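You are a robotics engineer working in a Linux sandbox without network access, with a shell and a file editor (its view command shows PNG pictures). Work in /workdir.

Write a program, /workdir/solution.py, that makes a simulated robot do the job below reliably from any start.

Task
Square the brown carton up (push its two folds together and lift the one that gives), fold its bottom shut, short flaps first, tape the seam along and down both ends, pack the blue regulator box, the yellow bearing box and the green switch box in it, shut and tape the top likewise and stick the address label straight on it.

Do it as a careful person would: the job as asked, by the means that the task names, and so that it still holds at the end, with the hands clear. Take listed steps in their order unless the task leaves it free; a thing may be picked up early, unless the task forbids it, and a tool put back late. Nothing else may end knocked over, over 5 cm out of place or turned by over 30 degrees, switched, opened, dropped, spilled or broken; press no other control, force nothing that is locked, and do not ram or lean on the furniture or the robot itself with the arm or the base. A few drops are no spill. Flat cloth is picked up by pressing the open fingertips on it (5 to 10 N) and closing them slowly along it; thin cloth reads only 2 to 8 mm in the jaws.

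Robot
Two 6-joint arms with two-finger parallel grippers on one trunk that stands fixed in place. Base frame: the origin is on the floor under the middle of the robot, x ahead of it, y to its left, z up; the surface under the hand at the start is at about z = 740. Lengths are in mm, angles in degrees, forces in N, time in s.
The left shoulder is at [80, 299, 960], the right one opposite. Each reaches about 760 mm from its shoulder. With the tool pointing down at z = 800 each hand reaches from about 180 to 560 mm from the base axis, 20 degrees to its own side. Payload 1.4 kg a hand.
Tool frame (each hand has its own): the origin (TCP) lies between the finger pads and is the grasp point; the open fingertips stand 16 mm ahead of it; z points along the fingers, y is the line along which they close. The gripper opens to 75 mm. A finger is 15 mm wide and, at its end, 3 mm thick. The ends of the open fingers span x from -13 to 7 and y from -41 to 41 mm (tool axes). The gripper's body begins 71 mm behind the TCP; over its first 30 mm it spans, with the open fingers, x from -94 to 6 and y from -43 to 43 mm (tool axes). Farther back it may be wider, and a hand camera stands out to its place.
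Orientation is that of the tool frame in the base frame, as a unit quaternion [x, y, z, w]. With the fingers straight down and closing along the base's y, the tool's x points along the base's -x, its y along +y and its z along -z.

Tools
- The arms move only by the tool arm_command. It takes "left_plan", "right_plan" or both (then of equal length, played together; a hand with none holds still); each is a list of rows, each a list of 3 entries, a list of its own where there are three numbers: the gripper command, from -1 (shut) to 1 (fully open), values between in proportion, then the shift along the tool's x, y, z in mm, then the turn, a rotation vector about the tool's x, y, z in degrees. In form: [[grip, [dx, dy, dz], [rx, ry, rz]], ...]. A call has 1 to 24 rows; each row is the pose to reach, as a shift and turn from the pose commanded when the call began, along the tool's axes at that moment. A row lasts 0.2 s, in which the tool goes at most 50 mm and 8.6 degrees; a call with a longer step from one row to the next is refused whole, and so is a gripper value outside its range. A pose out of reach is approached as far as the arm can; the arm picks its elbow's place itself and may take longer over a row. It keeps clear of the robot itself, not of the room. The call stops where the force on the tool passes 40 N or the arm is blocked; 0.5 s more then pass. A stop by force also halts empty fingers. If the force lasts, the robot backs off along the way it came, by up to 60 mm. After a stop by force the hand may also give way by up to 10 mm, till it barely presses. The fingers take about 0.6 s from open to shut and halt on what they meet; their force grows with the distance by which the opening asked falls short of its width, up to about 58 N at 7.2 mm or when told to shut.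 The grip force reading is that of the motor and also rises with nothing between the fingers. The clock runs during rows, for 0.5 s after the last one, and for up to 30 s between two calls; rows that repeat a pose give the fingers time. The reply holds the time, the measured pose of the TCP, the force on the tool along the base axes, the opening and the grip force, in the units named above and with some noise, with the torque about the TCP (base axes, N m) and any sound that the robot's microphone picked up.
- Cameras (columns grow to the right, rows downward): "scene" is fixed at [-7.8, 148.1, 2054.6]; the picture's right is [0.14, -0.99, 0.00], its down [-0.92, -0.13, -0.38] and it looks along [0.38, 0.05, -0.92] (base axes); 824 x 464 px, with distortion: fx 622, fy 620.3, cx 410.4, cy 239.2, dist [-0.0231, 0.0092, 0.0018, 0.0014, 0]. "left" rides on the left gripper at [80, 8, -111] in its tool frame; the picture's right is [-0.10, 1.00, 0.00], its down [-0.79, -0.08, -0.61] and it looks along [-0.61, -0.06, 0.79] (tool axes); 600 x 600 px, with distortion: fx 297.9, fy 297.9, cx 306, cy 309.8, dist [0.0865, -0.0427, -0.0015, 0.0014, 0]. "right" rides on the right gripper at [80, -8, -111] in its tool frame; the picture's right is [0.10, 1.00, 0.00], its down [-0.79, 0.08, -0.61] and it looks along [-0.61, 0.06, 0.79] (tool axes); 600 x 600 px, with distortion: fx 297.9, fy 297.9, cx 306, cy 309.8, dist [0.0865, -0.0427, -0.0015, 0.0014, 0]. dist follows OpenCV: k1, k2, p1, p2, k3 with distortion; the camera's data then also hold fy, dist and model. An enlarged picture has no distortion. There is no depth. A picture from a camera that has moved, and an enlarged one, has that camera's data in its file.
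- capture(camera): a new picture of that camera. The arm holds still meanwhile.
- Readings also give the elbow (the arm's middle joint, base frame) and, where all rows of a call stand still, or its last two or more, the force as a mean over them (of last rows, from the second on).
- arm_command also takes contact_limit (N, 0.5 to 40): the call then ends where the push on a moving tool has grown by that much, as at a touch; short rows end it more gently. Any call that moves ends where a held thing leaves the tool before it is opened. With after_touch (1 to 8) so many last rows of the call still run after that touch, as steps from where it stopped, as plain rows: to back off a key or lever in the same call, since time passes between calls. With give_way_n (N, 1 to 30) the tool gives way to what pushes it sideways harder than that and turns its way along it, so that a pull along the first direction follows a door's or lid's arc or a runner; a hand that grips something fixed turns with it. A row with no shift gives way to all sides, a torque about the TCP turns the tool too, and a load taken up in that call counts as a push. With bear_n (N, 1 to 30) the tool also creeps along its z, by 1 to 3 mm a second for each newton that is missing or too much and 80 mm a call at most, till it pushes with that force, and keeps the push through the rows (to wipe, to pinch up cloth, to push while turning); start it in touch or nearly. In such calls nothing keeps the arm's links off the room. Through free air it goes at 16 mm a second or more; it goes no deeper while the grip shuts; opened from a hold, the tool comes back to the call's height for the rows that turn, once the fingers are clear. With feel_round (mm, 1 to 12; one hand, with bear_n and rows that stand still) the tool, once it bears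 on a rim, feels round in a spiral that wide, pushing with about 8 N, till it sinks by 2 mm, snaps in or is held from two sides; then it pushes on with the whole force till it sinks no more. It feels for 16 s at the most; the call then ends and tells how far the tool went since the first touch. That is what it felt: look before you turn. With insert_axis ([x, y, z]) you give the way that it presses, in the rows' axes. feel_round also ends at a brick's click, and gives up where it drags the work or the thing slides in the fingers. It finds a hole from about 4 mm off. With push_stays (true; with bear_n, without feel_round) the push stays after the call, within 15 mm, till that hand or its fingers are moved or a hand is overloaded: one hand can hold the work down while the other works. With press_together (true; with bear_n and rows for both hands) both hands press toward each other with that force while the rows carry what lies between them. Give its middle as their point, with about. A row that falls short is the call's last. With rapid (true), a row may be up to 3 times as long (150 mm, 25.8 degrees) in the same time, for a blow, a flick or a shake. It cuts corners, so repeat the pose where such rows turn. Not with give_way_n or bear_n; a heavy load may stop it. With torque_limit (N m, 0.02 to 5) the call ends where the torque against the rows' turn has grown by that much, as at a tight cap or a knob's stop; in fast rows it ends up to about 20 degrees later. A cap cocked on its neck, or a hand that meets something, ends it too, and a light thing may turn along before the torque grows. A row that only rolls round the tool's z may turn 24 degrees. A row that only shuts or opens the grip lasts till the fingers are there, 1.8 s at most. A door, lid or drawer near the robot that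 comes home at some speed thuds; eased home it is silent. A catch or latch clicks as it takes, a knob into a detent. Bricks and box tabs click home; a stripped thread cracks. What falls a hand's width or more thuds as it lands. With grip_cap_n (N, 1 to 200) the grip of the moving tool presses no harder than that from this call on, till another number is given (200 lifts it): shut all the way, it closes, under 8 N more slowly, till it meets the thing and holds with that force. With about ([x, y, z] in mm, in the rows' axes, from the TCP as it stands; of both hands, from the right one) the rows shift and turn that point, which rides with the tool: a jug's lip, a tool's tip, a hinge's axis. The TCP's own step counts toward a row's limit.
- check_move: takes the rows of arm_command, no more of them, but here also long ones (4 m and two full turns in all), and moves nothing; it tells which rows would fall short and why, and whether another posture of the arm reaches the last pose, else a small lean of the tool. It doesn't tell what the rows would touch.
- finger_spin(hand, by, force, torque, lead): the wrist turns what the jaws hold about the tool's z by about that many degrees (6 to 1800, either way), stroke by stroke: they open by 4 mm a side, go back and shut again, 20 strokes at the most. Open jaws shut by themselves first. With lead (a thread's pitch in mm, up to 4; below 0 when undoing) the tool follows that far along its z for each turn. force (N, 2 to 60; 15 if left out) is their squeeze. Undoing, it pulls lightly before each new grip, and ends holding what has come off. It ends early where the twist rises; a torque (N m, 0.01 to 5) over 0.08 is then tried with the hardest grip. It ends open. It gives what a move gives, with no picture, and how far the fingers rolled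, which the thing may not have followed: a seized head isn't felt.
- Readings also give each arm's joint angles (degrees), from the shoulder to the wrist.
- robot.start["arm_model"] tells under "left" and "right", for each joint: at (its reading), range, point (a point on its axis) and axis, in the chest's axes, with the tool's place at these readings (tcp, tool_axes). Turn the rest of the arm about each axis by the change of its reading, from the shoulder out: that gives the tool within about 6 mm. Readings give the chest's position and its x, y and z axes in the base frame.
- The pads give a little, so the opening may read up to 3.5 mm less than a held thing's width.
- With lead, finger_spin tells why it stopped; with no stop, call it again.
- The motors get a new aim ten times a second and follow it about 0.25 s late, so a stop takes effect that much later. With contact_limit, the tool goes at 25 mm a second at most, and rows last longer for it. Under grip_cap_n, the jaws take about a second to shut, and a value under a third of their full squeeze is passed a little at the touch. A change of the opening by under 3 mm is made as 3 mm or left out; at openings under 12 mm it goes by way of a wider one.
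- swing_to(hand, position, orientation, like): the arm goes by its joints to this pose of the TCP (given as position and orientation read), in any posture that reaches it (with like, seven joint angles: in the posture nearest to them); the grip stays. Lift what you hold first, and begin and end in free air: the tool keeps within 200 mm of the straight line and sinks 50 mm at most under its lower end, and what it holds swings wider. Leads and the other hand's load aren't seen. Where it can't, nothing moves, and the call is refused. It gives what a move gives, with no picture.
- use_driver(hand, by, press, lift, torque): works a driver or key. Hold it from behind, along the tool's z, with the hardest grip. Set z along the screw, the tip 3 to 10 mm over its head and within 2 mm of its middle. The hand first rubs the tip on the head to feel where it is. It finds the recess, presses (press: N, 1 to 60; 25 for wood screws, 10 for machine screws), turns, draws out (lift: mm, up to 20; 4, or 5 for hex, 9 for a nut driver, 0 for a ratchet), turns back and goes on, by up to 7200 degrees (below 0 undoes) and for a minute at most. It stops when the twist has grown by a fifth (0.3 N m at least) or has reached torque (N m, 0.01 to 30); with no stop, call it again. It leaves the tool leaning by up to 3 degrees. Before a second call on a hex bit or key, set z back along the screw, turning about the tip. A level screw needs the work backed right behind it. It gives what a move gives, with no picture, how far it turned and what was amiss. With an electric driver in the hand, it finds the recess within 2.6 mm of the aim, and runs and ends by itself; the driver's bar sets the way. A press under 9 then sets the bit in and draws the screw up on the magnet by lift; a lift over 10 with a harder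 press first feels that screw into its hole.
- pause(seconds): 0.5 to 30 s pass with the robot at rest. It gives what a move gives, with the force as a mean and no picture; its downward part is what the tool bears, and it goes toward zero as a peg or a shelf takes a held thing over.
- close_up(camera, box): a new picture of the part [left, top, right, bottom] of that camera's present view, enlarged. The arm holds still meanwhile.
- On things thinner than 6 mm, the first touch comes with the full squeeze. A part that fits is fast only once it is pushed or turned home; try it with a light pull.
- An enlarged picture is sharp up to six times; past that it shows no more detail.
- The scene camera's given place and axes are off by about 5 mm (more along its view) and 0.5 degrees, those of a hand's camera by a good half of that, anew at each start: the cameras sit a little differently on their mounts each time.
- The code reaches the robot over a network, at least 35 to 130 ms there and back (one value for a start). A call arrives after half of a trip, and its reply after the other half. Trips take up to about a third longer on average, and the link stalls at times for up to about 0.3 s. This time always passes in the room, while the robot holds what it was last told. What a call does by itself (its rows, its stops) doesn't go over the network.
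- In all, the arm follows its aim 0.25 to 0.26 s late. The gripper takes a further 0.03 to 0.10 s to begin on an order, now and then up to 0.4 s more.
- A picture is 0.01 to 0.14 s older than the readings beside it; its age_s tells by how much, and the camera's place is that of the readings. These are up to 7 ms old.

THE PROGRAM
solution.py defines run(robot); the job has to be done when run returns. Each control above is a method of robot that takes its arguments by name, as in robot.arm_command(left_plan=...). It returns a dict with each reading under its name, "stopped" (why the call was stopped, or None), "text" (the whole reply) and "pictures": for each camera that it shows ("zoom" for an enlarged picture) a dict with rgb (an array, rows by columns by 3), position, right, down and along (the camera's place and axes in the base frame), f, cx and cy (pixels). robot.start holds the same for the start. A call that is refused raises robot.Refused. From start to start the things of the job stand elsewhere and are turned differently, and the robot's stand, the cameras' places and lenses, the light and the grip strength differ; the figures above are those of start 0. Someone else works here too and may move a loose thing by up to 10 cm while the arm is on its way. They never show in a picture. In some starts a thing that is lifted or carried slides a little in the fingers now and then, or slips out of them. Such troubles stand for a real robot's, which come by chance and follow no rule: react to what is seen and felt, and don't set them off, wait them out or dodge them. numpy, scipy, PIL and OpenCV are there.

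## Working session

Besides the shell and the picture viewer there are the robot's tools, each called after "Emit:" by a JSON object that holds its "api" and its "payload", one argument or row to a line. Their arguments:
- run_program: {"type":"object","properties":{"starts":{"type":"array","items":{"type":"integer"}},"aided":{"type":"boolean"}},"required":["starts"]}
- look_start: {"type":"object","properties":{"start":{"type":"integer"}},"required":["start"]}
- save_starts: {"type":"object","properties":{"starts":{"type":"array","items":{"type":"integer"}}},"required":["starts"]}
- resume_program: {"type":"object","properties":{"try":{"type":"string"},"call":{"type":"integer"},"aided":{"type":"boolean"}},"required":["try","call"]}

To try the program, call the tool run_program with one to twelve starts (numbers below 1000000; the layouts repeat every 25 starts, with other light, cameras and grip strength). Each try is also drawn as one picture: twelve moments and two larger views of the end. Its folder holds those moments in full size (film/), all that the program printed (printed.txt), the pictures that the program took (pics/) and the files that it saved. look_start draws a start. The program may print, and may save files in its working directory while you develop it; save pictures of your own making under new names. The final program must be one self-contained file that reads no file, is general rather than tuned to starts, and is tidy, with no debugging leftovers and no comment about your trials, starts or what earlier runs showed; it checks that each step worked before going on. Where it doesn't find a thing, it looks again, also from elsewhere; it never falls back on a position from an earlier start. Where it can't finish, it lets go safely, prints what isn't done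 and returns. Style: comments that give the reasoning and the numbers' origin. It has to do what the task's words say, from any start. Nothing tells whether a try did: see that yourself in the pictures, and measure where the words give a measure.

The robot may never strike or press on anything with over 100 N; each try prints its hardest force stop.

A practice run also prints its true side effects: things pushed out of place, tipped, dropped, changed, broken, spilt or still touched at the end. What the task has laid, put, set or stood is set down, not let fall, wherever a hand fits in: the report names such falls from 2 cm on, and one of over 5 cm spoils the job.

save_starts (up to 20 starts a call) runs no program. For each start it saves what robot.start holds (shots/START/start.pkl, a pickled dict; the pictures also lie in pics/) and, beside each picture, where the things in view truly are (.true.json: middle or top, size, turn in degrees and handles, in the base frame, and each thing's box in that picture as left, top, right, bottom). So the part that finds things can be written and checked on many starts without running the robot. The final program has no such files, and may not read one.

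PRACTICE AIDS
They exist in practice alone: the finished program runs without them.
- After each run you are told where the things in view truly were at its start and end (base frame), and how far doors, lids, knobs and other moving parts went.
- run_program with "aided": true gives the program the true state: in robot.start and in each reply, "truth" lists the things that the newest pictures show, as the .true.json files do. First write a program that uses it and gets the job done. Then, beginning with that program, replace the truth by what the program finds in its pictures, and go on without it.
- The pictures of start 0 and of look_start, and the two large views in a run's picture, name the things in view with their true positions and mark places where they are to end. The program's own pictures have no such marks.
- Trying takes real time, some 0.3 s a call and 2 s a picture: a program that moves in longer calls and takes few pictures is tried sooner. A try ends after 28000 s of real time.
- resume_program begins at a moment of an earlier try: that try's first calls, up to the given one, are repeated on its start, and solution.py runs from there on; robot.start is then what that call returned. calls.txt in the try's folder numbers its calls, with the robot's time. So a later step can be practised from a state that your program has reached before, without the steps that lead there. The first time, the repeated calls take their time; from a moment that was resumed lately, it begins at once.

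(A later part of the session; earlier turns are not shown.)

```bash
cd /workdir; wc -l dev/*.py; cat solution.py
```

```text
    2 dev/head.py
   65 dev/kin.py
  133 dev/lab.py
   14 dev/mont.py
   21 dev/overview.py
  285 dev/steps.py
   53 dev/t_cal.py
   31 dev/t_cal2.py
   29 dev/t_clamp.py
   26 dev/t_clamp2.py
    9 dev/t_g.py
   15 dev/t_kin.py
    9 dev/t_pinch.py
   43 dev/t_place.py
   30 dev/t_place2.py
   16 dev/t_reach.py
   12 dev/t_stiff.py
   20 dev/t_tape_kin.py
   16 dev/t_turn.py
   13 dev/topview.py
  842 total
import sys; sys.path.insert(0,'/workdir/dev')
from steps import *
def run(robot):
    s=Lab(robot); S=top(s)
    stroke(s,S); drop_gun(s); s.mark('stroke1')
    S=top(s); D=pose((0,0,-22)); c=np.array([415,-10,S[2,3]])
    slide(s,S@D,pose(c,rot(Z,-55))@D); S=top(s); s.p(S)
    slide(s,S@pose(R=rot(Z,90))@D,pose(c,rot(Z,-55))@D,88); S=top(s); s.p(S); s.mark('turned')
    s.go(right=pose((400,-300,1000),FWD))
    s.jgo(left=holder(S,80,50),gl=jaw(60)); s.go(left=[holder(S,80,0),holder(S,80,0,16)],v=60)
    take_gun(s,grasp(1,-34,-5,10)); S=top(s); s.jgo(right=gun_at(s,S,-175,20,-12)); fix_H(s); s.mark('ready')
    stroke(s,S); drop_gun(s); S=top(s); s.mark('stroke2')
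    slide(s,S@D,pose(c,rot(Z,0))@D); S=top(s); s.p(S); s.mark('taped'); ends(s,S)
```

```bash
cd /workdir; cat dev/kin.py dev/lab.py
```

```text
import numpy as np
from scipy.spatial.transform import Rotation as Rot
def unit(v):
    v=np.asarray(v,float); return v/np.linalg.norm(v)
def rot(axis,deg): return Rot.from_rotvec(unit(axis)*np.radians(deg)).as_matrix()
def rv(R): return np.degrees(Rot.from_matrix(R).as_rotvec())
def pose(p=(0,0,0),R=None):
    T=np.eye(4); T[:3,3]=p
    if R is not None: T[:3,:3]=R
    return T
def inv(T):
    return pose(-T[:3,:3].T@T[:3,3],T[:3,:3].T)
def at(T,p): return np.asarray(p,float)@T[:3,:3].T+T[:3,3]
def frame(z,x=None,y=None):
    z=unit(z)
    if x is None: x=np.cross(y,z)
    x=unit(np.asarray(x,float)-np.dot(x,z)*z)
    return np.column_stack([x,np.cross(z,x),z])
X,Y,Z=np.eye(3)
DOWN=frame(-Z,-X)
def blend(A,B,t):
    return pose(A[:3,3]*(1-t)+B[:3,3]*t, Rot.from_rotvec(np.radians(rv(B[:3,:3]@A[:3,:3].T))*t).as_matrix()@A[:3,:3])
L1,L2,OFF,L3,TZ,TX=264.0,252.2,13.76,74.0,166.0,44.3
LO=np.array([-148,-88,2,-88,2,-118.]); HI=np.array([173,118,175,88,178,118.])
def base(side): return np.array([60.,300 if side=='left' else -300,960])
def fk(side,q,pts=False):
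    """q: six joint readings"""
    s=-1 if side=='left' else 1
    Rz=rot(Z,s*q[0]); u=Rz[:,0]
    d=lambda a: u*np.sin(np.radians(a))+Z*np.cos(np.radians(a))
    S=base(side)+20*u; E=S+L1*d(q[1]); P=E+L2*d(q[1]+q[2]-OFF); a=q[1]+q[2]+q[3]; W=P+L3*d(a)
    R=Rz@rot(Y,a)@rot(X,-s*-1*(q[4]-90))@rot(Z,s*q[5])
    T=pose(W+R@[TX,0,TZ],R)
    return (T,S,E,P,W) if pts else T
def ik(side,T):
    s=-1 if side=='left' else 1
    R=T[:3,:3]; W=T[:3,3]-R@[TX,0,TZ]-base(side)
    az=np.degrees(np.arctan2(W[1],W[0])); Rz=rot(Z,az); Rl=Rz.T@R; z=Rl[:,2]
    a=np.degrees(np.arctan2(z[0],z[2])); a=(a+30)%360-30
    b=-np.degrees(np.arcsin(np.clip(z[1],-1,1)))
    M=(rot(Y,a)@rot(X,b)).T@Rl; c=np.degrees(np.arctan2(M[1,0],M[0,0]))
    r=np.hypot(W[0],W[1])-20-L3*np.sin(np.radians(a)); h=W[2]-L3*np.cos(np.radians(a))
    D=np.hypot(r,h); ce=(D*D-L1*L1-L2*L2)/(2*L1*L2)
    if abs(ce)>1: return None
    e=np.arccos(ce); q2=np.degrees(np.arctan2(r,h)-np.arctan2(L2*np.sin(e),L1+L2*np.cos(e))); q4=np.degrees(e)+OFF
    return np.array([s*az,q2,q4,a-q2-q4,90+s*b,s*c])
def margin(side,T):
    q=ik(side,T)
    if q is None: return -99.
    return float(min((q-LO).min(),(HI-q).min(),q[2]-OFF-10))
def jac(side,q):
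    """6x6, per radian; rows: TCP velocity (m), angular velocity"""
    T=fk(side,q); J=np.zeros((6,6))
    for i in range(6):
        d=np.zeros(6); d[i]=.01; U=fk(side,q+d)
        J[:3,i]=(U[:3,3]-T[:3,3])/1000/np.radians(.01); J[3:,i]=rv(U[:3,:3]@T[:3,:3].T)/.01
    return J
STIFF=np.array([80,80,80,10,10,10.])
def loaded(side,T,*loads):
    """command that brings the tool to T under the outer loads (point, force)"""
    q=ik(side,T)
    if q is None: return T
    w=np.zeros(6)
    for p,f in loads: w+=np.r_[f,np.cross((np.asarray(p)-T[:3,3])/1000,f)]
    return fk(side,q-np.degrees(jac(side,q).T@w/STIFF))
"""dev harness for experiments"""
import pickle,os,copy,glob,cv2,re
from kin import *
np.set_printoptions(precision=1,suppress=True,linewidth=160)
SIDES=('left','right')
def project(cam,P):
    d=np.asarray(P,float)-cam['position']; z=d@cam['along']; x=d@cam['right']/z; y=d@cam['down']/z
    if 'dist' in cam:
        k1,k2,p1,p2,k3=cam['dist']; r2=x*x+y*y; k=1+r2*(k1+r2*(k2+r2*k3))
        x,y=x*k+2*p1*x*y+p2*(r2+2*x*x),y*k+p1*(r2+2*y*y)+2*p2*x*y
    return np.stack([cam['f']*x+cam['cx'],cam.get('fy',cam['f'])*y+cam['cy']],-1)
def ray(cam,uv):
    uv=np.asarray(uv,float); K=np.array([[cam['f'],0,cam['cx']],[0,cam.get('fy',cam['f']),cam['cy']],[0,0,1.]])
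    n=cv2.undistortPoints(uv.reshape(-1,1,2),K,np.asarray(cam.get('dist',np.zeros(5)),float)).reshape(uv.shape)
    return n[...,:1]*cam['right']+n[...,1:]*cam['down']+cam['along']
def on_plane(cam,uv,z):
    d=ray(cam,uv); return cam['position']+d*((z-cam['position'][2])/d[...,2:])
class Lab:
    def __init__(s,robot,resume=False):
        s.robot=robot; s.r=robot.start; s.n=0; s.v={}; s.log=open('log.txt','w',buffering=1); s.states={}; s.hist=[]
        if 'arm_model' in robot.start and robot.start['t']==0:
            s.cmd={k:s.read(k) for k in SIDES}; s.grip={k:1. for k in SIDES}
            s.scene={k:v for k,v in robot.start['pictures']['scene'].items() if k!='rgb'}; s.T={}
        else:
            key=(robot.start['t'],)
            for f in sorted(glob.glob('/workdir/runs/*/states.pkl'),reverse=True):
                st=pickle.load(open(f,'rb'))
                c=[v for v in st.values() if abs(v['t']-key[0])<.06 and all(np.linalg.norm(np.array(v['pos'][k])-robot.start[k+'_position'])<1 for k in SIDES)]
                if c: break
            c=c[-1]; s.cmd,s.grip,s.scene,s.T,s.v,s.n=c['cmd'],c['grip'],c['scene'],c['T'],c['v'],c['n']
            s.p('resumed from',f,s.n)
        s.note(robot.start)
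    def check(s,ok):
        if not ok: raise RuntimeError('abort')
    def p(s,*a): print(*a,file=s.log)
    def note(s,r):
        for t in r.get('truth') or []: s.T[t['name'].replace('brown carton ','')]=t
    def read(s,k): return pose(s.r[k+'_position'],Rot.from_quat(s.r[k+'_orientation']).as_matrix())
    def force(s,k): return np.array(s.r.get(k+'_mean force',s.r[k+'_ft_force']))
    def q(s,k): return np.delete(s.r[k+'_joint angles'],2)
    def call(s,name,**kw):
        r=getattr(s.robot,name)(**kw); s.n+=1; s.note(r)
        if 'left_position' in r: s.r=r
        s.hist.append((s.n,name,kw,{k:v for k,v in r.items() if k!='pictures'},copy.deepcopy(s.cmd)))
        return r
    def mark(s,name=''):
        s.call('pause',seconds=.5)
        s.states[s.n]=copy.deepcopy(dict(t=s.r['t'],pos={k:s.r[k+'_position'] for k in SIDES},cmd=s.cmd,grip=s.grip,scene=s.scene,T=s.T,v=s.v,n=s.n))
        pickle.dump(s.states,open('states.pkl','wb')); pickle.dump(s.hist,open('hist.pkl','wb')); s.p('MARK',name,'call',s.n,'t',s.r['t'])
    def rows(s,paths,grips=None,**kw):
        """paths: side -> list of poses (one per row)"""
        n=max(len(p) for p in paths.values()); grips=grips or {}
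        for i0 in range(0,n,24):
            i1=min(n,i0+24); plan={}; start=copy.deepcopy(s.cmd); seg={}
            for k,P in paths.items():
                P=list(P)+[P[-1]]*(n-len(P)); seg[k]=P[i0:i1]; g=grips.get(k,s.grip[k]); g=list(np.broadcast_to(g,(n,)))[i0:i1]
                D=[inv(s.cmd[k])@T for T in seg[k]]
                plan[k+'_plan']=[[float(gi),[round(float(v),2) for v in d[:3,3]],[round(float(v),3) for v in rv(d[:3,:3])]] for gi,d in zip(g,D)]
                s.grip[k]=g[-1]
            r=s.call('arm_command',**plan,**kw)
            extra=[l for l in r['text'].split('\n') if not re.match(r'(left|right)_|t:|chest|stops so far|(left|right) joints allow',l)]
            if extra: s.p('   !!',s.n,' / '.join(extra)[:400])
            loose=r['stopped'] or any('out of reach' in l for l in extra) or 'bear_n' in kw or 'give_way_n' in kw
            for k in paths:
                s.cmd[k]=seg[k][-1]
                if loose:
                    P=[start[k]]+seg[k]; M=s.read(k)
                    if max(np.abs(p-P[0]).max() for p in P)<1e-6 and 'bear_n' not in kw: continue
                    c=[blend(a,b,t) for a,b in zip(P,P[1:]) for t in np.linspace(0,1,11)]
                    e=[np.linalg.norm(T[:3,3]-M[:3,3])+3*np.linalg.norm(rv(T[:3,:3]@M[:3,:3].T)) for T in c]
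                    s.cmd[k]=c[int(np.argmin(e))] if min(e)<20 and 'bear_n' not in kw else M
            if loose and (r['stopped'] or 'out of reach' in r['text']): return r['stopped'] or 'reach'
    def go(s,left=None,right=None,v=150,w=35,gl=None,gr=None,hold=0,**kw):
        """left/right: pose or list of poses, passed together"""
        way={k:([P] if isinstance(P,np.ndarray) else list(P)) for k,P in (('left',left),('right',right)) if P is not None}
        m=max(len(p) for p in way.values()); paths={k:[] for k in way}; cur=dict(s.cmd)
        for j in range(m):
            nxt={k:P[min(j,len(P)-1)] for k,P in way.items()}
            n=int(np.ceil(max(max(np.linalg.norm(nxt[k][:3,3]-cur[k][:3,3])/(v*.2),np.linalg.norm(rv(nxt[k][:3,:3]@cur[k][:3,:3].T))/(w*.2),1e-3) for k in way)))
            for k in way: paths[k]+=[blend(cur[k],nxt[k],(i+1)/n) for i in range(n)]
            cur.update(nxt)
        for k in way:
            paths[k]+=[paths[k][-1]]*hold
            mg=[margin(k,T) for T in paths[k]]
            if min(mg)<0: i=int(np.argmin(mg)); s.p('   margin',k,round(min(mg)),paths[k][i][:3,3],ik(k,paths[k][i])); s.check(min(mg)>-2)
        return s.rows(paths,{k:g for k,g in (('left',gl),('right',gr)) if g is not None},**kw)
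    def jgo(s,left=None,right=None,w=35,**kw):
        """joint-space way"""
        way={k:P for k,P in (('left',left),('right',right)) if P is not None}
        a={k:ik(k,s.cmd[k]) for k in way}; b={k:ik(k,way[k]) for k in way}
        n=max(int(np.abs(a[k]-b[k]).max()/5)+1 for k in way)
        return s.go(**{k:[fk(k,a[k]+(b[k]-a[k])*(i+1)/n) for i in range(n-1)]+[way[k]] for k in way},v=220,w=40,**kw)
    def fingers(s,gl=None,gr=None,n=4,**kw):
        return s.rows({k:[s.cmd[k]]*n for k,g in (('left',gl),('right',gr)) if g is not None},{k:g for k,g in (('left',gl),('right',gr)) if g is not None},**kw)
    def shift(s,k,d,R=None):
        return pose(s.cmd[k][:3,3]+d,s.cmd[k][:3,:3] if R is None else R@s.cmd[k][:3,:3])
    def show(s,tag='',sides=SIDES):
        s.p(f'{s.n} {tag}:',' | '.join(f"{k[0]} p{s.read(k)[:3,3]} e{s.read(k)[:3,3]-s.cmd[k][:3,3]} r{rv(s.read(k)[:3,:3]@s.cmd[k][:3,:3].T)} F{s.force(k)} o{s.r[k+'_opening']}" for k in sides))
    def carton(s,tag=''):
        ins=s.T.get('inside',{}); cur={t['name'].replace('brown carton ','') for t in s.r.get('truth',[])}
        s.p('     carton',tag,ins.get('top'),ins.get('yaw'),' '.join(f"{''.join(w[0] for w in k.split())}={t['now']:.0f}{'' if k in cur else '?'}" for k,t in sorted(s.T.items(),key=lambda kt:kt[0].split()[::-1]) if 'now' in t))
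    def snap(s,name,camera='scene',centre=None,size=500,box=None):
        if centre is not None:
            cam=s.scene; c=project(cam,centre); h=size/2*cam['f']/((np.array(centre)-cam['position'])@cam['along'])
            box=[c[0]-h*824/464,c[1]-h,c[0]+h*824/464,c[1]+h]; box=[int(np.clip(b,0,m)) for b,m in zip(box,(824,464,824,464))]
        r=s.call('close_up',camera=camera,box=box) if box else s.call('capture',camera=camera)
        p=list(r['pictures'].values())[0]; cv2.imwrite(f's{s.n:03d}_{name}.png',p['rgb'][...,::-1])
        pickle.dump(dict(cam={k:v for k,v in p.items() if k!='rgb'},r={k:v for k,v in s.r.items() if k!='pictures'},truth=r.get('truth')),open(f's{s.n:03d}_{name}.pkl','wb'))
        return p
def tip(p,R,d=(-3,0,16)):
    return pose(np.asarray(p,float)-R@d,R)
ROLLER=np.array([141.5,-50.5,0])
def gunpose(p,t,lam):
    l=np.radians(lam); gx=-(np.sin(l)*t+np.cos(l)*Z); R=frame(np.cross(Z,t),gx)
    return pose(p-R@ROLLER,R)
def grasp(flip,x=-60,z=0,al=0): return pose((x,-17,z),rot(Y,-al)@frame(-Z,X if flip else -X))
def settle(s,side,T,n=2,**kw):
    s.go(**{side:T},**kw)
    for i in range(n):
        M=s.read(side); s.go(**{side:pose(s.cmd[side][:3,3]+T[:3,3]-M[:3,3],T[:3,:3]@M[:3,:3].T@s.cmd[side][:3,:3])})
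def camT(side):
    s=1 if side=='left' else -1
    al=unit([-.61,-.06*s,.79]); return pose([80,8*s,-111],frame(al,[-.10*s,1,0]))
def look(side,eye,target,zmin=775,pref=None):
    """tool pose with the camera at eye looking at target; best margin, TCP above zmin"""
    best=None
    for roll in range(0,360,10):
        R=frame(np.array(target,float)-eye,np.cross(np.array(target,float)-eye,Z)+1e-6*X)@rot(Z,roll)
        T=pose(eye,R)@inv(camT(side)); m=min(margin(side,T),15)
        if at(T,[[0,41,16],[0,-41,16],[-94,0,-68]])[:,2].min()<zmin: continue
        m-=abs((roll-(180 if pref is None else pref)+180)%360-180)*.02
        if best is None or m>best[0]: best=(m,T,roll)
    return best[1]
```

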